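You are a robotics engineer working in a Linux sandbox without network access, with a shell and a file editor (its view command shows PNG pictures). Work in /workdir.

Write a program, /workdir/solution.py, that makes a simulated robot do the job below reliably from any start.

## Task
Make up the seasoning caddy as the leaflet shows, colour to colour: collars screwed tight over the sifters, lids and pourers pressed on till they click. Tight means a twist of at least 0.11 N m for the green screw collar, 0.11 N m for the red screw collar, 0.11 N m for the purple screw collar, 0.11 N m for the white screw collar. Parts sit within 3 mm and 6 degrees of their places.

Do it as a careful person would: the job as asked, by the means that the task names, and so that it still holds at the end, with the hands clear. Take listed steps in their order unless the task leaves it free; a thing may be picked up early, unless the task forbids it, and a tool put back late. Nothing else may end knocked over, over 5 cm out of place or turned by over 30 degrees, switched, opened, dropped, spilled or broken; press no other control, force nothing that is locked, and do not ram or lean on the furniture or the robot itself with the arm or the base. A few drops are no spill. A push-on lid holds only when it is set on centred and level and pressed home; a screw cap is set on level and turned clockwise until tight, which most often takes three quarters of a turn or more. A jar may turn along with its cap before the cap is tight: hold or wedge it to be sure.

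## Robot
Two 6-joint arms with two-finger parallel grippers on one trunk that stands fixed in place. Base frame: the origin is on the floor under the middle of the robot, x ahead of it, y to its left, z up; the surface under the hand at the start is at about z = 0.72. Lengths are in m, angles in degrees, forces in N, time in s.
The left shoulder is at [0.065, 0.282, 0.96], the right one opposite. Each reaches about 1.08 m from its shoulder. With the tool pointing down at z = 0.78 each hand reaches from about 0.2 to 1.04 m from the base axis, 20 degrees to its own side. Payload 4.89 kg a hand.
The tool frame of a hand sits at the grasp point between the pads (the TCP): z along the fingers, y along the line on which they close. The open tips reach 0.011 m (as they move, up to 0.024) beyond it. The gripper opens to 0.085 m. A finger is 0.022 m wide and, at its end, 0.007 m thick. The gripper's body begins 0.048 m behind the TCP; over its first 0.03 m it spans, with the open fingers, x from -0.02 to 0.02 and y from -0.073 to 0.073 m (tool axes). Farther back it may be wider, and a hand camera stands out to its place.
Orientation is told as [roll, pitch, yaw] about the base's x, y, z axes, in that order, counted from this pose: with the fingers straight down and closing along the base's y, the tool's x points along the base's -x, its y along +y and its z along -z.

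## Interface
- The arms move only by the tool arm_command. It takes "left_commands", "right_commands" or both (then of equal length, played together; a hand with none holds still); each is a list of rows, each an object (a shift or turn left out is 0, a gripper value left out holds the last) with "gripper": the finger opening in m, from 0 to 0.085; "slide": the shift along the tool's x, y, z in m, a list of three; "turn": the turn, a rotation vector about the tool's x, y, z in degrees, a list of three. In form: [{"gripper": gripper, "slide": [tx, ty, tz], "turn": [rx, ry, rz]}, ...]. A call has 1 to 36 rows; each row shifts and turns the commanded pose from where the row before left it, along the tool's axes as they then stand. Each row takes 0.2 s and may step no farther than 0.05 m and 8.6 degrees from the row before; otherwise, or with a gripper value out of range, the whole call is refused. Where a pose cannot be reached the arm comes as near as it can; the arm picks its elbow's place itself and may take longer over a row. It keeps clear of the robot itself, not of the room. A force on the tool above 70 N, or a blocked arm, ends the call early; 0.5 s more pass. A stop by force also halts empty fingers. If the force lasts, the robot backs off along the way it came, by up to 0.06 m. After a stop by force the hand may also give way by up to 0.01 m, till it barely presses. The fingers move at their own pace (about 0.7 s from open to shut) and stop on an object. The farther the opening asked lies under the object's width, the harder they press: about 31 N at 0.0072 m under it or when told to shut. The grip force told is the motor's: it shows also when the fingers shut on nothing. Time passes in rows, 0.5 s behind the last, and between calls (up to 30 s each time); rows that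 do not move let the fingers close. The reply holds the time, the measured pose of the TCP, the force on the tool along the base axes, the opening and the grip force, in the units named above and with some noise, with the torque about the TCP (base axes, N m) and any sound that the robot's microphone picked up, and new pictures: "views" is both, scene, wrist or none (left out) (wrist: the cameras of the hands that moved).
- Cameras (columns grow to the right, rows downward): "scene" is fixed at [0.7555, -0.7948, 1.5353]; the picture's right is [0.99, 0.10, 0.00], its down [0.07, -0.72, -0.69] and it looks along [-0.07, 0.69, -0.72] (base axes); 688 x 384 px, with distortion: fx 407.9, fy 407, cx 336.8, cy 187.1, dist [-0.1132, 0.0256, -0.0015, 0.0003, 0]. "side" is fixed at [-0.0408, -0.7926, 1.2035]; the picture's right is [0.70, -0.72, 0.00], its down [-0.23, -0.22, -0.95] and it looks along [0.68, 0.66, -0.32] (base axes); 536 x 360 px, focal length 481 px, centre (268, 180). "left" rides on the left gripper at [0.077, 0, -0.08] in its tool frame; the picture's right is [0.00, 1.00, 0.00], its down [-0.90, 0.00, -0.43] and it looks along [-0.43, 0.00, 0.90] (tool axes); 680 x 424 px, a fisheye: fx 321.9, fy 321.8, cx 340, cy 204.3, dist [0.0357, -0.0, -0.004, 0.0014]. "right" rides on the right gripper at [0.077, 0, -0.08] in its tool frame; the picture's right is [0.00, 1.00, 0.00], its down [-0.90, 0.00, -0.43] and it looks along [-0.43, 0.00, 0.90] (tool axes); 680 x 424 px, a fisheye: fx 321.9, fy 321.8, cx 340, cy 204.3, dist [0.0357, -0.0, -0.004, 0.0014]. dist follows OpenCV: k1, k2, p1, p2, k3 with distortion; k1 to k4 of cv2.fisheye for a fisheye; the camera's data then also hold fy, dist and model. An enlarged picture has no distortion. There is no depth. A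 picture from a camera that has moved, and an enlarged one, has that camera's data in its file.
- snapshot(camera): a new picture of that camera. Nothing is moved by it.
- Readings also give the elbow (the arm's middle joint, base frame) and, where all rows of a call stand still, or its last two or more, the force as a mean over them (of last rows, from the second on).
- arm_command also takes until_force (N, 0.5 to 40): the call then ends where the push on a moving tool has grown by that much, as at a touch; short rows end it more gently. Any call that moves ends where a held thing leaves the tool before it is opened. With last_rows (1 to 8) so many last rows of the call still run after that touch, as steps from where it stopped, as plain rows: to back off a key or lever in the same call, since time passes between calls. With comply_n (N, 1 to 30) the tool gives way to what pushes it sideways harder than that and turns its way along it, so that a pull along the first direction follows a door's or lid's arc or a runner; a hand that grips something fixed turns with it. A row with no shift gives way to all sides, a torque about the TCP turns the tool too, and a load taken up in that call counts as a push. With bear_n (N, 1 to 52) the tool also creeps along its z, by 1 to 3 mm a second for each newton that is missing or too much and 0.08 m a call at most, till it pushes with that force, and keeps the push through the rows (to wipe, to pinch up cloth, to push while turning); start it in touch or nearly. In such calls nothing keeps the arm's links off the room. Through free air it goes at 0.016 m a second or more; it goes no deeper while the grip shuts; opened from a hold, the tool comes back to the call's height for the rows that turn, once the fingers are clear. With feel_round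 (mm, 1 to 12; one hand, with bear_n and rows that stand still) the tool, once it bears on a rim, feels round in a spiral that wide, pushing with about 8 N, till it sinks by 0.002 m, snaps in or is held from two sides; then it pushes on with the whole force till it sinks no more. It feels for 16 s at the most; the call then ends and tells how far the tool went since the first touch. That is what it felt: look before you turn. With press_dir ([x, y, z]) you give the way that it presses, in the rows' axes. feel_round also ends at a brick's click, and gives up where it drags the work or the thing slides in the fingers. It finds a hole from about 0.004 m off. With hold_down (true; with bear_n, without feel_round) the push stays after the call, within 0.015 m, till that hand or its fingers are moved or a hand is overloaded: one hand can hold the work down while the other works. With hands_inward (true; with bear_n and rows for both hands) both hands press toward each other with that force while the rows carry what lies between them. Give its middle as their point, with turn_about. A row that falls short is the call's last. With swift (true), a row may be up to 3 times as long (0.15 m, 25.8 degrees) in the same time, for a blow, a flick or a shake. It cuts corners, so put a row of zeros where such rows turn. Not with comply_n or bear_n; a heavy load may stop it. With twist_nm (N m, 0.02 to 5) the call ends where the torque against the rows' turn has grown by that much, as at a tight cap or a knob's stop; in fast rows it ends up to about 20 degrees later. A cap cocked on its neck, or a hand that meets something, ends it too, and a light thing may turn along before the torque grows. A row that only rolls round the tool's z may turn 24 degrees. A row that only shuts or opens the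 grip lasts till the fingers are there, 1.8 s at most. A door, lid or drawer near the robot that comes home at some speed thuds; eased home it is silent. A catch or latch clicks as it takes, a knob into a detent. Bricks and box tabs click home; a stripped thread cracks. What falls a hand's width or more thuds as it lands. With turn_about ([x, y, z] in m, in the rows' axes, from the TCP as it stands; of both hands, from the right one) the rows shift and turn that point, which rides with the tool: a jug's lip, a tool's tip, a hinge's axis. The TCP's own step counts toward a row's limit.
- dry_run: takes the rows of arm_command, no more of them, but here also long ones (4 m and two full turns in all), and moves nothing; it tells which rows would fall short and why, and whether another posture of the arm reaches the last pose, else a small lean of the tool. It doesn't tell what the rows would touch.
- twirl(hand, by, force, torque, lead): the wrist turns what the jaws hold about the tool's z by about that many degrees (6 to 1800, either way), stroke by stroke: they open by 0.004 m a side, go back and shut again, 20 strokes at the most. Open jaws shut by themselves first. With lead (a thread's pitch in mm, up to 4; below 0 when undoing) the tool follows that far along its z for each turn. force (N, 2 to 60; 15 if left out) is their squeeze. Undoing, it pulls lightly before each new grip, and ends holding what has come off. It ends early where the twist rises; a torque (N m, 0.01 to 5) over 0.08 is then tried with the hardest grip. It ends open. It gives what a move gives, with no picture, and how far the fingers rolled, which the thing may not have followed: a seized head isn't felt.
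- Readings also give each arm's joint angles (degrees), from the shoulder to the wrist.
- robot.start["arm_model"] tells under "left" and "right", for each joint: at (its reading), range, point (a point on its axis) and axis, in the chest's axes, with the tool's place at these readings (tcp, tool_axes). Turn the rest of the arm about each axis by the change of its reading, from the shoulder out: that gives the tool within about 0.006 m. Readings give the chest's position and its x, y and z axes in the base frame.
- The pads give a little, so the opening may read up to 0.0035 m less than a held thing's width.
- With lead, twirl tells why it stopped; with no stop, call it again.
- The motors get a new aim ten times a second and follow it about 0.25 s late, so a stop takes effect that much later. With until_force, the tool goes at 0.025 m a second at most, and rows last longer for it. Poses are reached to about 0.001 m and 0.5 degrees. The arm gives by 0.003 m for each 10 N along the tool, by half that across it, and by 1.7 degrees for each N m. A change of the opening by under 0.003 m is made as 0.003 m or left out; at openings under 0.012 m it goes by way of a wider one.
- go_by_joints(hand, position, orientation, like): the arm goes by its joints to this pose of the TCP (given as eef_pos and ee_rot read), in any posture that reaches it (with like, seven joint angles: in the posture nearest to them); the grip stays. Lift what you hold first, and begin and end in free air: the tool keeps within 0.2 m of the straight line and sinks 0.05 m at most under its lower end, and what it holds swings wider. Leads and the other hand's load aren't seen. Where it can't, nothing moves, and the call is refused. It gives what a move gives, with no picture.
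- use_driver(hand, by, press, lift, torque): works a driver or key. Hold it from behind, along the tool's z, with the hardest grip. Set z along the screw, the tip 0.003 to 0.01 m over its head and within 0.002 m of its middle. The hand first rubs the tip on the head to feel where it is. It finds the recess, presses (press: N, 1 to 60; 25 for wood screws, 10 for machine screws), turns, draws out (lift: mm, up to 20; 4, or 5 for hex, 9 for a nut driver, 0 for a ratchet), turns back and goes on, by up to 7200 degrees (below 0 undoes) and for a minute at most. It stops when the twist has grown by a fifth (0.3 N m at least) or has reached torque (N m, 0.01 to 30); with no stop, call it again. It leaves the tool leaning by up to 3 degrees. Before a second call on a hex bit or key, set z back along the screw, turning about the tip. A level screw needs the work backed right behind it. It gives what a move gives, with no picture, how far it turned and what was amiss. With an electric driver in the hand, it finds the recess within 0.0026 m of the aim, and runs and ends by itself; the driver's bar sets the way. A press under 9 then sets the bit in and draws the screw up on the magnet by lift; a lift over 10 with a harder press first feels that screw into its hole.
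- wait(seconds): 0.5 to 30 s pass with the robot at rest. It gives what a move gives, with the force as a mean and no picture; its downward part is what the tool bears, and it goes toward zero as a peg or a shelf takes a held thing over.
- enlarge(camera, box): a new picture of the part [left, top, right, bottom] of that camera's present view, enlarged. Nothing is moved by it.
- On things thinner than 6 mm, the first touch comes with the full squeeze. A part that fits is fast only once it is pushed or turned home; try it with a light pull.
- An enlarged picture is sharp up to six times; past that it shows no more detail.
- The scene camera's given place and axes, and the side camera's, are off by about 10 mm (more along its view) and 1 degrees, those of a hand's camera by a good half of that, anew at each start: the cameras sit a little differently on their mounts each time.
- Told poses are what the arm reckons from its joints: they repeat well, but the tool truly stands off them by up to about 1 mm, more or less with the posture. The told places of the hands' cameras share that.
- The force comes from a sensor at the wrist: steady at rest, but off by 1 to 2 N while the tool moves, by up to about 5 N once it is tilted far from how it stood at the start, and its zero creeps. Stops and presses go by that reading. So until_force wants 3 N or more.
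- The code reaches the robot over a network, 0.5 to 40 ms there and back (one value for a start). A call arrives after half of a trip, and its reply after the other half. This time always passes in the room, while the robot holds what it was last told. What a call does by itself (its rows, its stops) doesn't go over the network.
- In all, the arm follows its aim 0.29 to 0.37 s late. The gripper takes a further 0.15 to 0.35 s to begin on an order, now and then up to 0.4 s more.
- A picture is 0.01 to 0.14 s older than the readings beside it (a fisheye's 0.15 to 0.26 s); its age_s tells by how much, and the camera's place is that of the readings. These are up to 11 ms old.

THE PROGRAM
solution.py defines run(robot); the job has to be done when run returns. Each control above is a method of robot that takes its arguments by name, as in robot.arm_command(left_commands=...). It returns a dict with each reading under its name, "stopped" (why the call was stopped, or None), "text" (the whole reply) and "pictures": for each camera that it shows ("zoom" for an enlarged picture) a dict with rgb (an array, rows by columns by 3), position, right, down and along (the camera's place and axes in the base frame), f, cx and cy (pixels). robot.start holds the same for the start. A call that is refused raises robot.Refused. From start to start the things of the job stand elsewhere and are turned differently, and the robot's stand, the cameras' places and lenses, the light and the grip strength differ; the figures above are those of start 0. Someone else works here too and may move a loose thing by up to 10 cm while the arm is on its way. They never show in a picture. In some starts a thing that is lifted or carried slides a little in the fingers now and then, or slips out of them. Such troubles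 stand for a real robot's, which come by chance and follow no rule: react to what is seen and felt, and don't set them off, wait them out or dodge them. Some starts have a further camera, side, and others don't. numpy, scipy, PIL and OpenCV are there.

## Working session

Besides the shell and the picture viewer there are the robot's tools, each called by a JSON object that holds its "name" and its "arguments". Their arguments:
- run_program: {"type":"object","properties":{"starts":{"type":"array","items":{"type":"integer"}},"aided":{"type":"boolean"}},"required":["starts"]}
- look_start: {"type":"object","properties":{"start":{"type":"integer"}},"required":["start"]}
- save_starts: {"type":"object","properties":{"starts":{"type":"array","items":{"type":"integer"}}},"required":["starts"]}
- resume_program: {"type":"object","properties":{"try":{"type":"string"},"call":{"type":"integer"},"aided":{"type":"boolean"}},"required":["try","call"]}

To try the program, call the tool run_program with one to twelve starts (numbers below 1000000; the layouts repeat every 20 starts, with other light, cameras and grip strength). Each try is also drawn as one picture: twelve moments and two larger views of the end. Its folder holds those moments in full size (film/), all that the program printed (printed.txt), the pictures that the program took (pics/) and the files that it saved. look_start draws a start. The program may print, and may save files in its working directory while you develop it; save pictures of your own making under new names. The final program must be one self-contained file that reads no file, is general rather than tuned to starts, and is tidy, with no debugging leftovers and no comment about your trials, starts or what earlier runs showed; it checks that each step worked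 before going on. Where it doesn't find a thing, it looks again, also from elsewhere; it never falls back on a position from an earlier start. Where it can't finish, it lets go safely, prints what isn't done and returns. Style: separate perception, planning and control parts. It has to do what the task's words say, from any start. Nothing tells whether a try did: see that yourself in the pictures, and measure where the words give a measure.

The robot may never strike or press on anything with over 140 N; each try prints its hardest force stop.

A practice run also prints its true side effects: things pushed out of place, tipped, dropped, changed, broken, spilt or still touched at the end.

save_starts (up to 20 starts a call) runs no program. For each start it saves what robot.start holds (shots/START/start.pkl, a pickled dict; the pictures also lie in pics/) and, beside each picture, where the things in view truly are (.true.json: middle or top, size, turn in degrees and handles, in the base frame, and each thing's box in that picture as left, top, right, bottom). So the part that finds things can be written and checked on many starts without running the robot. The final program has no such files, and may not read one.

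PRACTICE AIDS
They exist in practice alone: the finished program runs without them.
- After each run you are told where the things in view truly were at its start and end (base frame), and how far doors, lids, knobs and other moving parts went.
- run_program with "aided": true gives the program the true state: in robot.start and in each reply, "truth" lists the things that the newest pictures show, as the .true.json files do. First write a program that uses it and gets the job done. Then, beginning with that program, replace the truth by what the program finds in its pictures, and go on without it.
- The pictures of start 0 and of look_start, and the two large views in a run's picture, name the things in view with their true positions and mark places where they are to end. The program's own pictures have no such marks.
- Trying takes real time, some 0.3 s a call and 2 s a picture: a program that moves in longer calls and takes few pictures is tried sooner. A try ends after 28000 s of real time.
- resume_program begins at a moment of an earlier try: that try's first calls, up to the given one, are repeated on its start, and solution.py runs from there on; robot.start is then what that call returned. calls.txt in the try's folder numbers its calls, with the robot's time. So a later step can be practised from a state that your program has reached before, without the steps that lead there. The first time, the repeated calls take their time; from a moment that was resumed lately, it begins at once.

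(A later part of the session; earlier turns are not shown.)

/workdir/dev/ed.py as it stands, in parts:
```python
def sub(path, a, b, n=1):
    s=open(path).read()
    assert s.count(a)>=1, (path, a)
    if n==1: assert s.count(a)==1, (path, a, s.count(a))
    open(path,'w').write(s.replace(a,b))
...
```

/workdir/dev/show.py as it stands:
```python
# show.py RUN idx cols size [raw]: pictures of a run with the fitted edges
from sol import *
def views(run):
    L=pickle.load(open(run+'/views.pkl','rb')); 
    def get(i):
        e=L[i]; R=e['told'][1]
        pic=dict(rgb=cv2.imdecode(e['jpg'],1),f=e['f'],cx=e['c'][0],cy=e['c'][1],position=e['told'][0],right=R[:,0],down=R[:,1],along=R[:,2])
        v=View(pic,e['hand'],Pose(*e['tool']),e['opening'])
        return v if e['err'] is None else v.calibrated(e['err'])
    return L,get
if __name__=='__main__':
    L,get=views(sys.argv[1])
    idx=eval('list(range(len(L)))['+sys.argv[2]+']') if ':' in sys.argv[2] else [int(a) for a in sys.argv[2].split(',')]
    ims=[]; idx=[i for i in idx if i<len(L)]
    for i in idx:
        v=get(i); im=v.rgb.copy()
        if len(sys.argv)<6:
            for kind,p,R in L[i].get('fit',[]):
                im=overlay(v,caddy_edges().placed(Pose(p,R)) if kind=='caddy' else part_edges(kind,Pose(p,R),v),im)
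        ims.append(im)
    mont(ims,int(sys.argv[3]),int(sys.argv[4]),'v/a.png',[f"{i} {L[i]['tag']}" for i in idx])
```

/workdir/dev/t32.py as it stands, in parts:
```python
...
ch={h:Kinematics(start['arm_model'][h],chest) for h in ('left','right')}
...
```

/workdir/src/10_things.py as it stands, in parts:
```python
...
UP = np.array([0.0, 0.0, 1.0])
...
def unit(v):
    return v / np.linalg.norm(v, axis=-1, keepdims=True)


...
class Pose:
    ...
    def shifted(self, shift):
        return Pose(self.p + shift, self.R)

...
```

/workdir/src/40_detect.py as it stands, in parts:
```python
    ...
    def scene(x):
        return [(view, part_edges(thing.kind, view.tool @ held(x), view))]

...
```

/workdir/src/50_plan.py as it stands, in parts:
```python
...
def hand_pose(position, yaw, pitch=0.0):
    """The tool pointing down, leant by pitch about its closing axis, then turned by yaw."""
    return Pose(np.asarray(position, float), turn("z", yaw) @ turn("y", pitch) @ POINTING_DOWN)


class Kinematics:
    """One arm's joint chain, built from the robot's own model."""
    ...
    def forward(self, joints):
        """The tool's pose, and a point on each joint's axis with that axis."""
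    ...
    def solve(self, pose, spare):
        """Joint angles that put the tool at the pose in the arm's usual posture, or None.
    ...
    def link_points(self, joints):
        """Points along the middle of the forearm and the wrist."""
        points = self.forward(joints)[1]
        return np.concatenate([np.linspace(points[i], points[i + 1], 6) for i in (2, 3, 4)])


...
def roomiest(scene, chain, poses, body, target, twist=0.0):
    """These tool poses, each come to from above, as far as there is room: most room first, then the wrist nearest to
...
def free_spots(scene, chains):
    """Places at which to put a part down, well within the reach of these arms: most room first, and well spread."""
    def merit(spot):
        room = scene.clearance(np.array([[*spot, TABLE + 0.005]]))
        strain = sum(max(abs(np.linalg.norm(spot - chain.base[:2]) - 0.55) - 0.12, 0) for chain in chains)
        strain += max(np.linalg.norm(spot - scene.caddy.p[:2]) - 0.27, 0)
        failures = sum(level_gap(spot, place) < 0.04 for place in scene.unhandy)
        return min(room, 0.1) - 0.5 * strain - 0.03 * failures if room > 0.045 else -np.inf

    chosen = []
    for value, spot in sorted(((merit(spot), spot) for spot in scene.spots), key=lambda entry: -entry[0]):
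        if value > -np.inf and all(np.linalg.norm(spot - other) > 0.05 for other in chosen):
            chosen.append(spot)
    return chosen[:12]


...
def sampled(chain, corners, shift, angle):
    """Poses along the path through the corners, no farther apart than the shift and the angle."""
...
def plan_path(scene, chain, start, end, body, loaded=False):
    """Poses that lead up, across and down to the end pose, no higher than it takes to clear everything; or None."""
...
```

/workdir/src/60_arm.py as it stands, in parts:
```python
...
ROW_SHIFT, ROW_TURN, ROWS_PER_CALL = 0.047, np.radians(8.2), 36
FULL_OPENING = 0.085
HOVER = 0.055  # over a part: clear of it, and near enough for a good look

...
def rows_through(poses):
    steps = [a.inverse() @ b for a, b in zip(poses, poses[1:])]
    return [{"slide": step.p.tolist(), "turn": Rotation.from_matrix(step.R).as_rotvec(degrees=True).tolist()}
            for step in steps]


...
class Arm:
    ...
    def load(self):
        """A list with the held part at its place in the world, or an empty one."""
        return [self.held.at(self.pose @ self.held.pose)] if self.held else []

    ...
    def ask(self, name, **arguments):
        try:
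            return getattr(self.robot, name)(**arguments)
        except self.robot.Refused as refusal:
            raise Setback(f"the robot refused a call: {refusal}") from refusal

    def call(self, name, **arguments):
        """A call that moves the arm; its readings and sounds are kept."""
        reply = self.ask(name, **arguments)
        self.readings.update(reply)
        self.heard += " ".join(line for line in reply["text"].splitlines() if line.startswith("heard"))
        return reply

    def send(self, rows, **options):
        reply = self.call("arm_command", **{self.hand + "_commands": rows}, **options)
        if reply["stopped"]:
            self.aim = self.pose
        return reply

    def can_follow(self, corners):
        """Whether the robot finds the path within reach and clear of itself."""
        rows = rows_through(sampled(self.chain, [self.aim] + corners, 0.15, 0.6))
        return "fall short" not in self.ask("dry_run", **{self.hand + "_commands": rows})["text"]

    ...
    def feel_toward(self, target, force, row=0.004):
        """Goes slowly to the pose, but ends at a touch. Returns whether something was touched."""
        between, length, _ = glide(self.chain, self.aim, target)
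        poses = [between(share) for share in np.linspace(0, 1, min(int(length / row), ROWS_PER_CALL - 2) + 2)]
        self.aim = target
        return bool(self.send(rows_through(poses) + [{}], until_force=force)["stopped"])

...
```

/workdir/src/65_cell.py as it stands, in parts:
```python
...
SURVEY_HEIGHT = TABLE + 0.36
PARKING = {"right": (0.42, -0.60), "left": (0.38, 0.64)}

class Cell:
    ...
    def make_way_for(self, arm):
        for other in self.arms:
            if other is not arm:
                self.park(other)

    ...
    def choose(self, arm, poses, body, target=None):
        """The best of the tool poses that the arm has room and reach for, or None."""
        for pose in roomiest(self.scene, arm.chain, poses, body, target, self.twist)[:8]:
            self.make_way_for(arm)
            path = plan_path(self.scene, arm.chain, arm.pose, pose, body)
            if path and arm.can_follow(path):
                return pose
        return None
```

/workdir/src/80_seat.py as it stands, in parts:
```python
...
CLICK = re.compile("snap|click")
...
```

```bash
cd /workdir; export PYTHONPATH=$PYTHONPATH:dev; cat >> dev/t32.py <<'EOF'
print('-----')
for hand,poses,t in out:
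    if "robot's body" not in t: continue
    c=ch[hand]; m=re.search(r'row (\d+): ([^;]*); short by ([\d.]+)',t); i=int(m.group(1)); p,R=poses[i]; j=c.solve(Pose(p,R),0)
    pts=c.forward(j)[1]; s=np.array([1,1 if hand=='right' else -1,1])
    print(hand[0],i,len(poses),m.group(3),t.split('(')[0][-14:],(p*s).round(2),'z',(R[:,2]*s).round(2),'w',(pts[3:]*s).round(2).tolist(),np.degrees(j).round())
EOF
python3 dev/t32.py | sed -n '/-----/,$p'
```

```text
-----
r 15 21 0.009 short: row 15  [ 0.28 -0.14  0.79] z [-0.16  0.8  -0.57] w [[0.21, -0.44, 0.97], [0.23, -0.32, 0.97], [0.3, -0.26, 0.87]] [-12.  18. 159. 148.  41.  54.]
r 20 26 0.032 short: row 20  [0.25 0.02 0.77] z [ 0.76  0.31 -0.57] w [[0.16, -0.17, 0.84], [0.04, -0.12, 0.84], [0.14, -0.03, 0.85]] [  67.   52.  138.  235.  125. -150.]
r 15 21 0.015 short: row 15  [0.35 0.01 0.79] z [ 0.49  0.66 -0.57] w [[0.25, -0.29, 0.85], [0.18, -0.18, 0.85], [0.28, -0.09, 0.87]] [ 33.  52. 144. 249.  73. 168.]
r 15 21 0.018 short: row 15  [ 0.43 -0.05  0.78] z [ 0.81  0.13 -0.57] w [[0.27, -0.21, 0.84], [0.18, -0.12, 0.84], [0.31, -0.06, 0.86]] [  43.   50.  134.  234.  117. -159.]
r 15 23 0.018 ow 15, 16, 17  [ 0.39 -0.19  0.8 ] z [ 0.82  0.03 -0.57] w [[0.19, -0.34, 0.86], [0.13, -0.23, 0.86], [0.27, -0.2, 0.88]] [  28.   56.  154.  262.  111. -164.]
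r 15 22 0.018 short: row 15  [ 0.25 -0.03  0.77] z [ 0.57 -0.08 -0.82] w [[0.18, -0.16, 0.94], [0.07, -0.1, 0.94], [0.16, -0.02, 0.88]] [ 64.  30. 139. 181. 123.  69.]
r 17 24 0.034 short: row 17  [0.38 0.12 0.75] z [ 0.81  0.12 -0.57] w [[0.26, -0.04, 0.83], [0.15, 0.02, 0.83], [0.27, 0.1, 0.84]] [  61.   54.  114.  208.  131. -143.]
r 18 24 0.017 short: row 18  [0.32 0.07 0.77] z [ 0.8   0.19 -0.57] w [[0.21, -0.09, 0.84], [0.09, -0.04, 0.84], [0.21, 0.05, 0.85]] [  64.   50.  125.  217.  130. -145.]
r 17 24 0.006 short: row 17  [ 0.35 -0.04  0.75] z [ 0.8  -0.17 -0.57] w [[0.22, -0.14, 0.85], [0.11, -0.08, 0.85], [0.24, -0.02, 0.83]] [  58.   49.  131.  205.  141. -121.]
r 14 22 0.005 ow 14, 15, 16  [ 0.33 -0.28  0.79] z [ 0.    0.57 -0.82] w [[0.18, -0.48, 1.02], [0.25, -0.38, 1.02], [0.33, -0.37, 0.91]] [ -31.   -1.  159.  138.   60. -126.]
r 18 24 0.01 short: row 18  [ 0.25 -0.24  0.77] z [ 0.51 -0.64 -0.57] w [[0.18, -0.23, 0.95], [0.07, -0.16, 0.95], [0.18, -0.15, 0.86]] [ 56.  26. 148. 150. 141. -61.]
r 17 23 0.012 short: row 17  [0.38 0.1  0.79] z [ 0.73  0.36 -0.57] w [[0.27, -0.11, 0.85], [0.16, -0.04, 0.85], [0.27, 0.05, 0.87]] [  55.   49.  124.  224.  113. -163.]
r 18 26 0.008 ow 18, 19, 20  [ 0.25 -0.21  0.78] z [ 0.55 -0.61 -0.57] w [[0.18, -0.2, 0.96], [0.07, -0.14, 0.96], [0.17, -0.12, 0.87]] [ 60.  24. 145. 146. 141. -60.]
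r 16 23 0.032 short: row 16  [ 0.24 -0.2   0.75] z [ 0.35 -0.46 -0.82] w [[0.19, -0.25, 0.96], [0.1, -0.17, 0.96], [0.19, -0.14, 0.87]] [ 50.  22. 150. 163. 124. 106.]
r 16 22 0.009 short: row 16  [ 0.32 -0.01  0.8 ] z [ 0.51  0.64 -0.57] w [[0.22, -0.3, 0.86], [0.14, -0.2, 0.86], [0.24, -0.1, 0.88]] [ 35.  52. 149. 254.  76. 170.]
r 17 25 0.012 ow 17, 18, 19  [0.37 0.13 0.79] z [ 0.77  0.28 -0.57] w [[0.26, -0.06, 0.85], [0.15, 0.0, 0.85], [0.26, 0.09, 0.87]] [  60.   50.  118.  215.  122. -155.]
r 16 23 0.01 short: row 16  [ 0.39 -0.11  0.76] z [ 0.79 -0.23 -0.57] w [[0.24, -0.2, 0.85], [0.14, -0.12, 0.85], [0.28, -0.07, 0.84]] [  50.   49.  136.  216.  138. -128.]
r 17 24 0.037 short: row 17  [0.39 0.16 0.75] z [ 0.8   0.19 -0.57] w [[0.28, -0.01, 0.82], [0.16, 0.05, 0.82], [0.28, 0.14, 0.84]] [  62.   56.  107.  206.  128. -147.]
r 15 22 0.021 short: row 15  [ 0.43 -0.2   0.77] z [ 0.79 -0.23 -0.57] w [[0.25, -0.29, 0.84], [0.18, -0.18, 0.84], [0.32, -0.17, 0.85]] [  33.   53.  143.  239.  128. -147.]
l 20 26 0.026 short: row 20  [ 0.25 -0.01  0.77] z [ 0.78  0.24 -0.57] w [[0.15, -0.18, 0.85], [0.03, -0.14, 0.85], [0.14, -0.04, 0.86]] [  68.   50.  141.  234.  129. -145.]
l 16 23 0.032 short: row 16  [ 0.41 -0.09  0.76] z [ 0.82 -0.05 -0.57] w [[0.25, -0.22, 0.83], [0.16, -0.13, 0.83], [0.29, -0.08, 0.84]] [  45.   53.  136.  232.  128. -147.]
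l 14 20 0.026 short: row 14  [ 0.43 -0.2   0.78] z [ 0.82 -0.02 -0.57] w [[0.23, -0.33, 0.84], [0.17, -0.22, 0.84], [0.31, -0.19, 0.86]] [  26.   57.  148.  257.  112. -163.]
l 18 25 0.031 short: row 18  [ 0.26 -0.08  0.75] z [ 0.65 -0.5  -0.57] w [[0.19, -0.1, 0.93], [0.07, -0.05, 0.93], [0.17, -0.01, 0.84]] [ 67.  35. 130. 145. 142. -65.]
l 14 22 0.011 ow 14, 15, 16  [ 0.43 -0.3   0.78] z [ 0.76 -0.29 -0.57] w [[0.22, -0.37, 0.85], [0.18, -0.25, 0.85], [0.32, -0.26, 0.87]] [  16.   57.  152.  258.  119. -157.]
l 15 22 0.036 short: row 15  [ 0.31 -0.2   0.75] z [-0.06  0.57 -0.82] w [[0.2, -0.44, 0.96], [0.23, -0.32, 0.96], [0.32, -0.28, 0.86]] [ -11.   22.  160.  171.   57. -110.]
l 16 23 0.029 short: row 16  [ 0.41 -0.14  0.76] z [ 0.81 -0.14 -0.57] w [[0.24, -0.25, 0.83], [0.16, -0.16, 0.83], [0.3, -0.12, 0.84]] [  40.   53.  140.  236.  129. -145.]
l 17 23 0.021 short: row 17  [0.36 0.24 0.78] z [ 0.68  0.45 -0.57] w [[0.28, 0.02, 0.84], [0.17, 0.08, 0.84], [0.27, 0.18, 0.86]] [  62.   55.  103.  209.  113. -162.]
l 15 21 0.018 short: row 15  [ 0.43 -0.05  0.78] z [ 0.79  0.23 -0.57] w [[0.27, -0.24, 0.84], [0.19, -0.14, 0.84], [0.31, -0.08, 0.86]] [  40.   51.  137.  240.  109. -166.]
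l 16 22 0.011 short: row 16  [ 0.38 -0.18  0.79] z [ 0.81 -0.09 -0.57] w [[0.2, -0.3, 0.85], [0.12, -0.2, 0.85], [0.26, -0.17, 0.87]] [  38.   54.  150.  250.  124. -151.]
l 18 24 0.003 short: row 18  [ 0.25 -0.23  0.79] z [ 0.4  -0.3  -0.87] w [[0.16, -0.32, 0.98], [0.08, -0.22, 0.98], [0.19, -0.19, 0.91]] [  42.   14.  160.  180.  119. -103.]
l 15 21 0.016 short: row 15  [ 0.28 -0.1   0.79] z [ 0.04  0.57 -0.82] w [[0.2, -0.38, 0.97], [0.18, -0.26, 0.97], [0.28, -0.18, 0.91]] [ 12.  18. 160. 189.  57. -70.]
l 15 22 0.023 short: row 15  [ 0.3  -0.3   0.76] z [ 0. -0. -1.] w [[0.19, -0.42, 1.0], [0.2, -0.29, 1.0], [0.3, -0.3, 0.9]] [ -2.   6. 161. 166.  90. -93.]
```

```bash
cd /workdir; export PYTHONPATH=$PYTHONPATH:dev; cat > dev/t33.py <<'EOF'
from st import *
import re,collections
out,start=pickle.load(open('runs/033_start11/dry.pkl','rb'))
chest=Pose(np.array(start['chest position']),np.array(start['chest axes']).T)
ch={h:Kinematics(start['arm_model'][h],chest) for h in ('left','right')}
P={h:ch[h].forward(ch[h].solve(hand_pose((*PARKING[h], SURVEY_HEIGHT), 0),0))[1] for h in ch}
for h in P: print(h,P[h].round(3).tolist())
rows=[]
for hand,poses,t in out:
    c=ch[hand]; o=P['left' if hand=='right' else 'right']
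    m=re.search(r'row (\d+): ([^;]*);',t) if 'fall short' in t else None
    first=int(m.group(1)) if m else None
    for i,(p,R) in enumerate(poses):
        if first is not None and i>first: break
        j=c.solve(Pose(p,R),0)
        if j is None: continue
        L=c.link_points(j)
        rows.append((m.group(2) if i==first else '', np.hypot(*(L-o[0])[:,:2].T).min(), np.hypot(*(L-o[1])[:,:2].T).min(), np.linalg.norm(L-o[1],axis=1).min()))
ok=np.array([r[1:] for r in rows if r[0]=='']); bad=np.array([r[1:] for r in rows if 'other' in r[0]])
print(np.percentile(bad,[0,50,90,100],axis=0).round(3)); print((ok<bad.max(0)).sum(0), (ok<bad.max(0)+0.015).sum(0), ok.min(0))
EOF
python3 dev/t33.py
```

```text
left [[0.06, 0.42, 0.96], [0.172, 0.34, 0.96], [-0.007, 0.314, 1.366], [0.218, 0.632, 1.322], [0.322, 0.558, 1.322], [0.38, 0.64, 1.222]]
right [[0.06, -0.42, 0.96], [0.159, -0.324, 0.96], [-0.011, -0.337, 1.371], [0.259, -0.616, 1.322], [0.351, -0.528, 1.322], [0.42, -0.6, 1.222]]
[[0.182 0.045 0.131]
 [0.261 0.13  0.181]
 [0.307 0.175 0.207]
 [0.351 0.217 0.236]]
[867 880 715] [1123 1136  947] [0.20508242 0.06712229 0.13498235]
```

```bash
cd /workdir; for s in 1 6 11; do echo == $s; grep -A14 "^DROP lid" runs/032_start$s/trace.txt | grep -v "caddy" | cut -c1-230 | head -34; done; echo; grep -h -B1 -A3 "press_top \(lid\|pourer\)" runs/031_start8[0-4]/trace.txt | grep proud | tr '\n' ' '
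```

```text
== 1
DROP lid purple [2.2, -1.6, 20.0]
# 1269.3 recover DROP lid purple 0.02 lid purple
# 1270.9 look_round purple lid
  loose 6 ['brown pourer(l) 0.571 -0.289 1.16', 'brown cruet 0.818 -0.302 1.12', 'yellow pourer(l) 0.507 -0.333 1.04', 'yellow cruet 0.438 -0.297 1.14', 'red lid 0.473 0.042 1.35', 'green lid 0.638 0.196 1.40']
# 1280.4 work_on lid purple
# 1280.4 hover_over lid purple 0.0
# 1285.8 level_out lid purple
# 1285.8 press_top lid purple 8
    1293.4 arm_command {'until_force': 4} [706.5, -17.8, 858.7] F [0.4, 1.3, 2.6] T [-0.23, 0.05, 0.04] w 0.0164 ['stopped in row 14 (right hand): UF']
    1295.2 arm_command {'until_force': 8} [706.7, -17.7, 858.6] F [0.2, 1.3, 3.2] T [-0.22, 0.02, 0.03] w 0.0164 ['stopped in row 6 (right hand): UF']
    1296.7 arm_command {} [706.3, -17.6, 906.8] F [0.6, 0.7, 0.9] T [-0.11, 0.06, 0.0] w 0.0164 ['heard: snap']
  proud 1.1
 pic 178 top purple lid [706.9, -17.5, 822.0] d [0.5, 0.5] 0.0 q 0.55
# 1296.7 work_on lid red
--
DROP lid green [0.6, 1.2, 3.0]
# 1365.7 recover DROP lid green 0.003 lid green
# 1367.2 look_round green lid
  loose 4 ['brown pourer(l) 0.571 -0.289 1.16', 'brown cruet 0.818 -0.302 1.12', 'yellow pourer(l) 0.507 -0.333 1.04', 'yellow cruet 0.438 -0.297 1.14']
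# 1379.7 work_on lid green
# 1379.7 hover_over lid green 0.0
# 1385.1 level_out lid green
# 1385.1 press_top lid green 8
    1392.5 arm_command {'until_force': 4} [625.0, -17.6, 858.4] F [-0.1, 1.0, 1.6] T [-0.17, -0.04, 0.03] w 0.0161 ['stopped in row 13 (right hand): UF']
    1394.4 arm_command {'until_force': 8} [625.3, -17.5, 858.4] F [-0.4, 1.1, 2.4] T [-0.17, -0.09, 0.03] w 0.0161 ['stopped in row 7 (right hand): UF']
    1395.8 arm_command {} [625.0, -17.8, 906.9] F [0.2, 0.3, 0.4] T [-0.08, 0.02, 0.01] w 0.0161 ['heard: snap']
  proud 0.9
 pic 198 top green lid [625.0, -17.4, 822.0] d [0.2, 0.4] 0.0 q 0.57
STATE s_lid 1395.8
== 6
DROP lid red [-0.3, 2.2, 3.0]
# 1359.7 recover DROP lid red 0.003 lid red
# 1361.1 look_round red lid
  loose 5 ['yellow pourer(l) 0.540 -0.228 0.97', 'green lid 0.495 0.168 1.42', 'brown cruet 0.763 -0.365 1.14', 'brown pourer(l) 0.891 0.223 1.12', 'yellow cruet 0.507 -0.364 1.20']
# 1373.1 work_on lid red
# 1373.1 hover_over lid red 0.0
# 1378.7 level_out lid red
# 1378.7 press_top lid red 8
    1386.0 arm_command {'until_force': 4} [571.9, -125.3, 858.7] F [-0.3, -0.5, 1.5] T [0.06, 0.04, 0.01] w 0.016 ['stopped in row 14 (right hand): UF']
    1387.7 arm_command {'until_force': 8} [572.1, -125.2, 858.6] F [0.4, 0.0, 2.7] T [-0.04, 0.1, 0.02] w 0.016 ['stopped in row 6 (right hand): UF']
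    1389.1 arm_command {} [571.7, -125.4, 907.1] F [-0.2, -0.2, -1.0] T [0.01, -0.01, 0.0] w 0.016 ['heard: snap']
  proud 1.1
 pic 188 top red lid [572.9, -124.8, 822.0] d [0.9, 0.6] 0.0 q 0.73
# 1389.1 work_on lid green
== 11
DROP lid purple [0.7, -0.0, 3.0]
# 1277.7 recover DROP lid purple 0.003 lid purple
# 1279.2 look_round purple lid
  loose 6 ['brown pourer(l) 0.629 0.077 0.92', 'red lid 0.667 -0.126 1.33', 'brown cruet 0.663 -0.265 0.93', 'green lid 0.529 0.148 1.16', 'yellow pourer(l) 0.726 -0.435 1.03', 'yellow cruet 0.598 -0.393 1.20']
# 1290.5 work_on lid purple
# 1290.5 hover_over lid purple 0.0
# 1296.8 level_out lid purple
# 1296.8 press_top lid purple 8
    1304.3 arm_command {'until_force': 4} [564.2, -25.5, 858.3] F [0.1, -0.9, 2.1] T [0.09, 0.04, 0.01] w 0.0156 ['stopped in row 14 (right hand): UF']
    1306.1 arm_command {'until_force': 8} [564.4, -25.3, 858.2] F [0.0, -0.5, 1.9] T [0.04, 0.04, 0.01] w 0.0156 ['stopped in row 6 (right hand): UF']
    1307.5 arm_command {} [564.2, -25.6, 907.3] F [1.0, 0.5, -0.1] T [-0.07, 0.15, 0.01] w 0.0156 ['heard: snap']
  proud 0.7
 pic 179 top purple lid [565.3, -25.1, 822.0] d [0.9, 0.4] 0.0 q 0.84
# 1307.5 work_on lid red
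--
DROP lid red [-1.5, 1.0, 20.0]
# 1341.6 recover DROP lid red 0.02 lid red
# 1343.1 look_round red lid
  loose 5 ['brown pourer(l) 0.629 0.077 0.92', 'brown cruet 0.663 -0.265 0.93', 'green lid 0.529 0.148 1.16', 'yellow pourer(l) 0.726 -0.435 1.03', 'yellow cruet 0.598 -0.393 1.20']
# 1354.3 work_on lid red
# 1354.3 hover_over lid red 0.0
# 1359.8 level_out lid red
# 1359.8 press_top lid red 8
    1367.0 arm_command {'until_force': 4} [472.1, -183.8, 858.3] F [-0.1, -0.8, 1.0] T [0.11, 0.02, 0.03] w 0.016 ['stopped in row 13 (right hand): UF']
    1368.6 arm_command {'until_force': 8} [472.3, -183.7, 858.3] F [-0.1, -0.6, 1.7] T [0.09, -0.02, 0.02] w 0.016 ['stopped in row 6 (right hand): UF']
    1370.1 arm_command {} [472.2, -183.6, 906.7] F [-0.2, -0.2, 0.2] T [0.02, -0.03, 0.0] w 0.016 ['heard: snap']
  proud 0.8
 pic 191 top red lid [472.2, -183.0, 822.0] d [0.3, 0.4] 0.0 q 0.77
# 1370.1 work_on lid green
--
DROP lid green [-1.2, -0.4, 3.0]
# 1400.1 recover DROP lid green 0.003 lid green
# 1401.8 look_round green lid
  loose 4 ['brown pourer(l) 0.628 0.076 0.97', 'brown cruet 0.663 -0.265 0.93', 'yellow pourer(l) 0.726 -0.435 1.03', 'yellow cruet 0.598 -0.393 1.20']

  proud -0.4   proud -0.5   proud -0.7   proud -0.8 
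```

```bash
cd /workdir; grep -h -B4 -A3 "heard" runs/031_start80/trace.txt | cut -c1-220 | head -90; grep -h -o "heard[^']*" runs/03[012]*/trace.txt | sort | uniq -c
```

```text
# 296.4 take right purple jar ([515.7, -347.9, 781.5], 13, 'lean', 0)
 pic 49 table purple jar [516.0, -347.8, 720.0] d [0.2, 0.1] 0.2 q 0.94
 pic 50 table purple jar [516.4, -347.9, 720.0] d [0.5, -0.1] -0.0 q 0.91
 pic 51 hand purple jar [-0.3, 0.0, 61.0] d [0.1, 0.0, -0.0] [0.0, 0.0, 0.1] q 0.81 w 0.0479
    312.7 arm_command {} [516.3, -348.4, 925.9] F [0.1, 0.6, 0.3] T [-0.09, 0.02, 0.0] w 0.0396 ['heard: thud', 'stopped in row 7 (right hand): the held thing left the tool']
# 312.7 recover the right arm was stopped: stopped in row 7 (right hand): the held thing left the tool; the commanded pose is now the measured one jar purple
# 313.9 look_round purple jar
  loose 19 ['brown pourer(l) 0.630 -0.276 0.90', 'purple jar(l) 0.506 -0.293 1.12', 'yellow cruet 0.652 -0.413 1.25', 'green jar 0.473 -0.212 1.34', 'red jar 0.754 -0.337 1.39', 'yellow pourer(l) 0.747 0.088 0.90', 'brow
--
 pic 173 hand white lid [0.3, 0.0, 25.1] d [-0.0, 0.0, 0.0] [0.0, 0.0, 0.0] q 0.94 w 0.0428
 pic 174 top white collar [656.3, -182.3, 806.0] d [0.1, -0.5] 0.0 q 0.85
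 pic 175 hand white lid [0.2, 0.1, 25.1] d [-0.0, 0.0, 0.0] [0.0, 0.0, 0.0] q 0.88 w 0.0428
    1420.8 arm_command {'until_force': 4} [656.6, -182.1, 848.4] F [0.6, -0.1, 1.1] T [0.02, 0.08, 0.04] w 0.0428 ['stopped in row 7 (right hand): UF']
    1423.4 arm_command {'until_force': 15} [656.9, -182.4, 847.2] F [0.6, -0.9, 0.3] T [0.03, 0.01, 0.03] w 0.0428 ['heard: snap', 'stopped in row 11 (right hand): UF']
 pic 176 top white lid [656.3, -182.1, 822.0] d [-0.1, -0.1] 0.0 q 0.77
# 1426.2 work_on lid purple
# 1426.2 take right purple lid ([594.7, 215.6, 745.1], 45, 'lean', 0)
--
 pic 181 hand purple lid [0.3, 0.0, 24.9] d [-0.0, -0.0, 0.0] [0.0, 0.0, 0.0] q 0.92 w 0.0425
 pic 182 top purple collar [657.0, -18.3, 806.0] d [-0.0, 0.3] 0.0 q 0.79
 pic 183 hand purple lid [0.3, 0.0, 24.9] d [-0.0, 0.0, 0.0] [0.0, 0.0, 0.0] q 0.82 w 0.0425
    1455.4 arm_command {'until_force': 4} [657.9, -18.1, 847.9] F [0.2, 0.0, 0.8] T [0.02, 0.02, 0.04] w 0.0425 ['stopped in row 8 (right hand): UF']
    1458.1 arm_command {'until_force': 15} [658.1, -17.7, 846.7] F [0.5, -0.2, 1.0] T [-0.02, 0.0, 0.05] w 0.0425 ['heard: snap', 'stopped in row 11 (right hand): UF']
 pic 184 top purple lid [657.0, -18.0, 822.0] d [-0.5, 0.1] 0.0 q 0.69
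# 1460.9 work_on lid red
# 1468.6 take left red lid ([863.8, 155.3, 746.7], 75, 'lean', 15)
--
 pic 193 hand red lid [-1.2, 0.1, 25.4] d [-0.0, -0.0, 0.0] [0.0, 0.0, 0.0] q 0.9 w 0.0428
 pic 194 top red collar [574.5, -181.4, 806.0] d [0.0, 0.3] 0.0 q 0.85
 pic 195 hand red lid [-1.2, 0.1, 25.4] d [-0.0, 0.0, 0.0] [0.0, 0.0, 0.0] q 0.85 w 0.0428
    1544.7 arm_command {'until_force': 4} [573.6, -181.8, 848.1] F [0.9, 0.5, 1.2] T [-0.05, 0.15, 0.05] w 0.0428 ['stopped in row 7 (right hand): UF']
    1547.3 arm_command {'until_force': 15} [574.2, -181.8, 846.9] F [1.3, 0.8, 1.3] T [-0.03, 0.16, 0.05] w 0.0428 ['heard: snap', 'stopped in row 10 (right hand): UF']
 pic 196 top red lid [574.3, -181.8, 822.0] d [-0.2, -0.6] 0.0 q 0.68
# 1550.2 work_on lid green
# 1550.2 take right green lid ([480.2, 203.0, 745.1], 60, 'lean', 0)
--
 pic 201 hand green lid [1.2, 0.1, 24.5] d [-0.0, -0.0, 0.0] [0.0, 0.0, 0.0] q 0.81 w 0.0428
 pic 202 top green collar [574.9, -17.4, 806.0] d [0.1, 0.4] 0.0 q 0.82
 pic 203 hand green lid [1.2, 0.1, 24.5] d [0.0, 0.0, 0.0] [0.0, 0.0, 0.0] q 0.79 w 0.0428
    1578.2 arm_command {'until_force': 4} [575.8, -16.9, 847.6] F [0.6, 0.7, 1.0] T [-0.09, 0.11, 0.05] w 0.0428 ['stopped in row 6 (right hand): UF']
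    1581.0 arm_command {'until_force': 15} [576.2, -15.9, 845.7] F [0.8, 0.1, 0.1] T [0.02, 0.15, 0.05] w 0.0428 ['heard: snap', 'stopped in row 11 (right hand): UF']
 pic 204 top green lid [575.0, -17.2, 822.0] d [0.0, 0.6] 0.0 q 0.78
STATE s_lid 1583.8
# 1583.8 work_on cruet brown
--
 pic 231 hand brown pourer [-0.7, 0.1, 27.9] d [0.0, -0.0, 0.0] [0.0, 0.0, 0.0] q 0.86 w 0.0277
 pic 232 top brown cruet [657.5, -100.1, 730.0] d [0.9, -0.4] 0.0 q 0.88
 pic 233 hand brown pourer [-0.7, 0.1, 27.9] d [-0.0, 0.0, 0.0] [0.0, 0.0, 0.0] q 0.82 w 0.0277
    1760.6 arm_command {'until_force': 4} [657.1, -100.3, 871.3] F [0.2, -0.1, 1.5] T [0.03, 0.13, 0.04] w 0.0277 ['stopped in row 11 (right hand): UF']
    1763.2 arm_command {'until_force': 15} [656.9, -100.3, 870.1] F [1.1, -0.1, -1.3] T [0.03, 0.18, 0.04] w 0.0277 ['heard: snap', 'stopped in row 11 (right hand): UF']
 pic 234 top brown pourer [657.8, -100.0, 842.0] d [0.0, -0.0] 0.0 q 0.84
# 1766.4 work_on pourer yellow
# 1773.2 take left yellow pourer ([749.7, 87.7, 751.3], -4, 'lean', 0)
--
 pic 248 top yellow cruet [574.4, -99.5, 730.0] d [-0.2, 0.2] 0.0 q 0.82
 pic 249 hand yellow pourer [-0.7, 0.1, 27.4] d [-0.0, -0.0, 0.0] [0.0, 0.0, 0.0] q 0.88 w 0.0277
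    1874.6 arm_command {'until_force': 4} [574.1, -100.0, 881.5] F [0.6, 0.0, 0.9] T [0.02, 0.08, 0.03] w 0.0277 ['stopped in row 6 (right hand): UF']
    1878.5 arm_command {'until_force': 4} [574.2, -99.8, 870.7] F [0.5, 0.1, 1.3] T [-0.06, 0.15, 0.06] w 0.0277 ['stopped in row 12 (right hand): UF']
    1880.9 arm_command {'until_force': 15} [574.8, -99.6, 869.7] F [1.0, 0.4, -0.4] T [0.0, 0.18, 0.03] w 0.0277 ['heard: snap', 'stopped in row 10 (right hand): UF']
 pic 250 top yellow pourer [575.0, -99.2, 842.0] d [0.2, 0.2] 0.0 q 0.88
STATE s_pourer 1884.4
# 1899.0 withdraw
    147 heard: snap
      3 heard: thud
```

```bash
cd /workdir; grep -h -B4 -A5 "press_top \(lid\|pourer\)" runs/031_start8[0-9]/trace.txt | cut -c1-200 | head -70; ls runs/032_start1; sed -n 1,12p runs/032_start1/printed.txt
```

```text
 pic 207 hand brown pourer [0.1, 0.0, 27.3] d [-0.0, -0.0, 0.0] [0.0, 0.0, 0.0] q 0.88 w 0.0281
    1469.0 arm_command {'until_force': 4} [705.4, -101.0, 870.6] F [-0.1, -0.9, 1.2] T [0.13, -0.01, 0.01] w 0.0281 ['stopped in row 11 (right hand): UF']
    1471.6 arm_command {'until_force': 15} [705.7, -100.9, 870.5] F [-0.6, -1.2, 1.7] T [0.11, 0.01, 0.0] w 0.0281 ['stopped in row 10 (right hand): UF']
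 pic 208 top brown pourer [706.5, -100.5, 842.0] d [0.8, 0.5] 0.0 q 0.78
# 1474.9 press_top pourer brown 35
    1481.9 arm_command {'until_force': 4} [706.3, -100.9, 887.5] F [-0.2, -0.8, 1.1] T [0.07, 0.05, -0.01] w 0.014 ['stopped in row 10 (right hand): UF']
    1486.6 arm_command {'until_force': 35} [706.9, -100.6, 886.5] F [-1.2, -1.1, 3.5] T [0.05, 0.07, 0.01] w 0.014 ['heard: snap', 'stopped in row 21 (right hand): UF']
  proud -0.4
# 1488.0 work_on pourer yellow
# 1488.0 take right yellow pourer ([508.3, -329.9, 751.3], 52, 'lean', 0)
--
 pic 206 hand brown pourer [-0.3, -0.0, 27.5] d [-0.0, 0.0, 0.0] [0.0, 0.0, 0.0] q 0.81 w 0.0283
    1484.1 arm_command {'until_force': 4} [655.4, -201.0, 870.8] F [-0.1, -0.8, 1.6] T [0.14, 0.02, 0.01] w 0.0283 ['stopped in row 11 (right hand): UF']
    1486.7 arm_command {'until_force': 15} [655.9, -200.9, 870.8] F [0.0, -0.3, 1.4] T [0.08, 0.02, 0.0] w 0.0283 ['stopped in row 10 (right hand): UF']
 pic 207 top brown pourer [657.0, -200.9, 842.0] d [1.4, 0.1] 0.0 q 0.8
# 1490.2 press_top pourer brown 35
    1497.2 arm_command {'until_force': 4} [657.6, -201.0, 887.6] F [-0.7, -0.6, 0.9] T [0.08, -0.08, 0.03] w 0.0143 ['stopped in row 9 (right hand): UF']
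    1501.7 arm_command {'until_force': 35} [657.9, -201.1, 886.4] F [-1.3, -0.3, 3.5] T [0.03, 0.02, -0.01] w 0.0143 ['heard: snap', 'stopped in row 20 (right hand): UF']
  proud -0.5
# 1503.2 work_on pourer yellow
# 1503.2 take right yellow pourer ([773.1, -275.9, 751.3], 42, 'lean', 0)
--
 pic 211 hand brown pourer [0.1, 0.2, 27.9] d [-0.0, -0.0, 0.0] [0.0, 0.0, 0.0] q 0.86 w 0.0283
    1681.4 arm_command {'until_force': 4} [557.6, -90.0, 870.9] F [1.1, 0.3, 0.8] T [-0.01, 0.17, -0.06] w 0.0283 ['stopped in row 13 (right hand): UF']
    1683.8 arm_command {'until_force': 15} [557.8, -89.7, 870.9] F [0.4, 0.0, 2.1] T [0.01, 0.21, -0.06] w 0.0283 ['stopped in row 9 (right hand): UF']
 pic 212 top brown pourer [558.1, -89.2, 842.0] d [0.5, 0.6] 0.0 q 0.81
# 1687.2 press_top pourer brown 35
    1694.1 arm_command {'until_force': 4} [558.1, -89.3, 887.3] F [0.4, -0.4, 1.4] T [0.08, 0.13, -0.05] w 0.0144 ['stopped in row 10 (right hand): UF']
    1698.4 arm_command {'until_force': 35} [558.3, -89.3, 886.2] F [-0.5, 0.1, 2.8] T [-0.02, 0.15, -0.04] w 0.0144 ['heard: snap', 'stopped in row 19 (right hand): UF']
  proud -0.7
# 1699.9 work_on pourer yellow
# 1699.9 take right yellow pourer ([651.0, -37.5, 751.3], 96, 'lean', 0)
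--
 pic 227 hand yellow pourer [0.5, 0.2, 27.4] d [-0.0, -0.0, 0.0] [0.0, 0.0, 0.0] q 0.83 w 0.0283
    1797.4 arm_command {'until_force': 4} [474.4, -91.4, 871.1] F [1.0, 0.0, 1.4] T [0.04, 0.19, -0.04] w 0.0283 ['stopped in row 11 (right hand): UF']
    1799.8 arm_command {'until_force': 15} [474.5, -91.2, 871.0] F [0.5, -0.4, 1.9] T [0.07, 0.22, -0.05] w 0.0283 ['stopped in row 9 (right hand): UF']
 pic 228 top yellow pourer [474.6, -91.1, 842.0] d [0.9, 0.6] 0.0 q 0.84
# 1803.2 press_top pourer yellow 35
    1810.2 arm_command {'until_force': 4} [474.8, -90.8, 887.3] F [1.3, 0.3, 1.2] T [0.0, 0.22, -0.05] w 0.0144 ['stopped in row 9 (right hand): UF']
    1814.3 arm_command {'until_force': 35} [475.0, -90.5, 886.1] F [0.4, -0.4, 1.6] T [-0.01, 0.25, -0.05] w 0.0144 ['heard: snap', 'stopped in row 18 (right hand): UF']
  proud -0.8
STATE s_pourer 1815.8
# 1830.9 withdraw
--
 pic 208 hand brown pourer [-0.4, -0.0, 28.0] d [-0.0, 0.0, 0.0] [0.0, 0.0, 0.0] q 0.85 w 0.0284
    1706.7 arm_command {'until_force': 4} [720.4, -123.9, 871.0] F [0.3, -1.6, -1.1] T [0.16, 0.07, 0.01] w 0.0284 ['stopped in row 11 (right hand): UF']
    1709.3 arm_command {'until_force': 15} [720.6, -123.8, 870.5] F [-0.5, -1.1, -0.6] T [0.11, -0.04, 0.01] w 0.0284 ['stopped in row 11 (right hand): UF']
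 pic 209 top brown pourer [721.5, -123.1, 842.0] d [0.6, 0.5] 0.0 q 0.71
# 1712.7 press_top pourer brown 35
    1719.3 arm_command {'until_force': 4} [721.7, -122.9, 887.6] F [-0.5, -0.8, -0.4] T [0.11, -0.1, 0.02] w 0.0136 ['stopped in row 9 (right hand): UF']
    1724.0 arm_command {'until_force': 35} [721.9, -122.6, 886.6] F [-0.8, -1.7, 1.7] T [0.16, 0.04, 0.0] w 0.0136 ['heard: snap', 'stopped in row 21 (right hand): UF']
  proud -0.3
# 1725.5 work_on pourer yellow
# 1732.4 take left yellow pourer ([529.3, 43.1, 746.2], 111, 'lean', 55)
--
 pic 220 hand yellow pourer [-0.1, 0.2, 27.7] d [-0.0, 0.0, 0.0] [0.0, 0.0, 0.0] q 0.85 w 0.0275
    1816.6 arm_command {'until_force': 4} [637.9, -130.1, 870.9] F [0.3, -1.5, -0.8] T [0.2, 0.01, 0.02] w 0.0275 ['stopped in row 11 (right hand): UF']
    1819.1 arm_command {'until_force': 15} [638.2, -130.1, 870.9] F [-0.8, -1.5, 0.4] T [0.11, -0.01, 0.01] w 0.0275 ['stopped in row 10 (right hand): UF']
 pic 221 top yellow pourer [638.8, -130.0, 842.0] d [0.7, -0.1] 0.0 q 0.91
# 1822.5 press_top pourer yellow 35
    1829.0 arm_command {'until_force': 4} [638.9, -129.9, 887.6] F [0.2, -0.8, -1.0] T [0.08, 0.02, 0.01] w 0.0139 ['stopped in row 9 (right hand): UF']
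    1833.4 arm_command {'until_force': 35} [639.3, -129.9, 886.4] F [-0.7, -1.6, 1.7] T [0.09, 0.07, -0.01] w 0.0139 ['heard: snap', 'stopped in row 20 (right hand): UF']
  proud -0.5
STATE s_pourer 1834.8
# 1849.2 withdraw
--
    1570.2 arm_command {'until_force': 4} [653.3, -45.3, 882.0] F [0.0, -0.2, 0.5] T [0.04, 0.04, -0.03] w 0.0279 ['stopped in row 6 (right hand): UF']
    1574.3 arm_command {'until_force': 4} [653.0, -45.7, 871.3] F [0.5, 0.3, 1.0] T [-0.04, 0.1, -0.02] w 0.0279 ['stopped in row 12 (right hand): UF']
    1576.9 arm_command {'until_force': 15} [653.0, -45.6, 871.3] F [-0.4, -0.1, 1.6] T [0.0, 0.09, -0.03] w 0.0279 ['stopped in row 10 (right hand): UF']
 pic 208 top brown pourer [653.6, -44.8, 842.0] d [0.3, 0.6] 0.0 q 0.73
calls.txt
end.jpg
film
film.png
pics
printed.txt
rec_103.jpg
rec_126.jpg
rec_144.jpg
rec_174.jpg
rec_194.jpg
rec_205.jpg
rec_232.jpg
rec_252.jpg
rec_256.jpg
rec_67.jpg
s_collar.pkl
s_cruet.pkl
s_jar.pkl
s_lid.pkl
s_pourer.pkl
s_sifter.pkl
s_survey.pkl
solution.py
trace.txt
views.pkl
Trying again: DROP sifter white 0.05.
Trying again: DROP collar white 0.02.
Trying again: DROP collar red 0.003.
Trying again: the green collar has shifted in the fingers.
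Trying again: DROP lid purple 0.02.
Trying again: DROP lid green 0.003.
Trying again: DROP cruet brown 0.02.
Trying again: DROP pourer brown 0.05.
Trying again: DROP pourer yellow 0.003.
Trying again: the right arm was stopped: stopped in row 4 (right hand): the held thing left the tool; the commanded pose is now the measured one.
Trying again: the yellow pourer is not where it was.
The caddy is made up.
```

```bash
cd /workdir; grep -h "heard: snap" runs/02[578]*/trace.txt runs/03[01]*/trace.txt | grep -v until_force | wc -l; grep -h "heard: snap" runs/02[578]*/trace.txt runs/03[01]*/trace.txt | wc -l;  grep -B3 "heard: snap" runs/02[578]*/trace.txt runs/03[01]*/trace.txt | grep -B3 "{} .*heard: snap" | cut -c1-220 | head -30; cat dev/ed.py; grep -n "heard\|CLICK" src/*.py dev/hook.py
```

```text
0
293
def sub(path, a, b, n=1):
    s=open(path).read()
    assert s.count(a)>=1, (path, a)
    if n==1: assert s.count(a)==1, (path, a, s.count(a))
    open(path,'w').write(s.replace(a,b))
def between(path, a, b, new):
    """replaces from the start of a up to the start of b (b None: to the end)"""
    s=open(path).read()
    assert s.count(a)==1, (path, a, s.count(a))
    i=s.index(a); j=len(s) if b is None else s.index(b,i)
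    open(path,'w').write(s[:i]+new+s[j:])
src/60_arm.py:51:        self.heard = ""  # the sounds of its calls since this was last emptied
src/60_arm.py:94:        self.heard += " ".join(line for line in reply["text"].splitlines() if line.startswith("heard"))
src/80_seat.py:8:CLICK = re.compile("snap|click")
src/80_seat.py:70:    arm.heard = ""
src/80_seat.py:138:    if not CLICK.search(arm.heard):
src/80_seat.py:140:        if not CLICK.search(arm.heard) and proud > 0.0005:
dev/hook.py:69:        a = object.__new__(Arm); a.__dict__.update(d); a.robot = robot; a.readings = readings; a.aim = a.pose; a.heard = ''; job.arms.append(a)
```

```bash
cd /workdir; export PYTHONPATH=$PYTHONPATH:dev; cat > /tmp/p.py <<'EOF'
from ed import *
A='src/60_arm.py'; S='src/80_seat.py'; C='src/65_cell.py'; P='src/50_plan.py'
sub(A,'''        self.heard = ""  # the sounds of its calls since this was last emptied\n''','''        self.clicked = False  # whether something has clicked under its push since this was last reset\n''')
sub(A,'''        """A call that moves the arm; its readings and sounds are kept."""''','''        """A call that moves the arm; its readings are kept."""''')
sub(A,'''        self.heard += " ".join(line for line in reply["text"].splitlines() if line.startswith("heard"))\n''','')
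sub(A,'''        return bool(self.send(rows_through(poses) + [{}], until_force=force)["stopped"])''','''        reply = self.send(rows_through(poses) + [{}], until_force=force)
        self.clicked |= bool(CLICK.search(reply["text"]))
        return bool(reply["stopped"])''')
sub(A,'''HOVER = 0.055''','''CLICK = re.compile("heard:.*(snap|click)")\nHOVER = 0.055''')
sub(A,'''        rows = rows_through(sampled(self.chain, [self.aim] + corners, 0.15, 0.6))
        return "fall short" not in self.ask("dry_run", **{self.hand + "_commands": rows})["text"]''','''        for shift in (0.05, 0.1, 0.2):
            rows = rows_through(sampled(self.chain, [self.aim] + corners, shift, 0.6))
            if len(rows) <= ROWS_PER_CALL:
                return "fall short" not in self.ask("dry_run", **{self.hand + "_commands": rows})["text"]
        return False''')
sub(S,'''CLICK = re.compile("snap|click")\n''','')
sub(S,'''    arm.heard = ""\n''','''    arm.clicked = False\n''')
sub(S,'''    if not CLICK.search(arm.heard):
        proud''','''    if not arm.clicked:
        proud''')
sub(S,'''        if not CLICK.search(arm.heard) and proud''','''        if not arm.clicked and proud''')
sub(C,'''        """The best of the tool poses that the arm has room and reach for, or None."""
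        for pose in roomiest(self.scene, arm.chain, poses, body, target, self.twist)[:8]:
            self.make_way_for(arm)
            path = plan_path(self.scene, arm.chain, arm.pose, pose, body)
            if path and arm.can_follow(path):
                return pose''','''        """The best of the tool poses that the arm has room and reach for, or None.

        The way back up has to stay open even if the hand ends a little nearer to the other shoulder than planned.
        """
        other, = (other for other in self.arms if other is not arm)
        for pose in roomiest(self.scene, arm.chain, poses, body, target, self.twist)[:8]:
            self.make_way_for(arm)
            path = plan_path(self.scene, arm.chain, arm.pose, pose, body)
            slack = SHOULDER_SLACK * unit((other.chain.base - pose.p) * (1, 1, 0))
            if path and arm.can_follow(path + [pose.shifted(slack + UP * rise) for rise in (0, 0.15)]):
                return pose''')
sub(C,'''PARKING = {''','''SHOULDER_SLACK = 0.015\nPARKING = {''')
sub(P,'''        strain += max(np.linalg.norm(spot - scene.caddy.p[:2]) - 0.27, 0)\n''','''        strain += max(np.linalg.norm(spot - scene.caddy.p[:2]) - 0.27, 0) + max(0.4 - np.linalg.norm(spot), 0)\n''')
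sub(P,'''    """Places at which to put a part down, well within the reach of these arms: most room first, and well spread."""''','''    """Places at which to put a part down, well within reach and off the trunk: most room first, and well spread."""''')
sub('dev/hook.py',"a.heard = ''","a.clicked = False")
EOF
python3 /tmp/p.py; grep -n "def unit" -A3 src/*.py; awk 'length>120' src/*.py
```

```text
src/10_things.py:102:def unit(v):
src/10_things.py-103-    return v / np.linalg.norm(v, axis=-1, keepdims=True)
src/10_things.py-104-
src/10_things.py-105-
```

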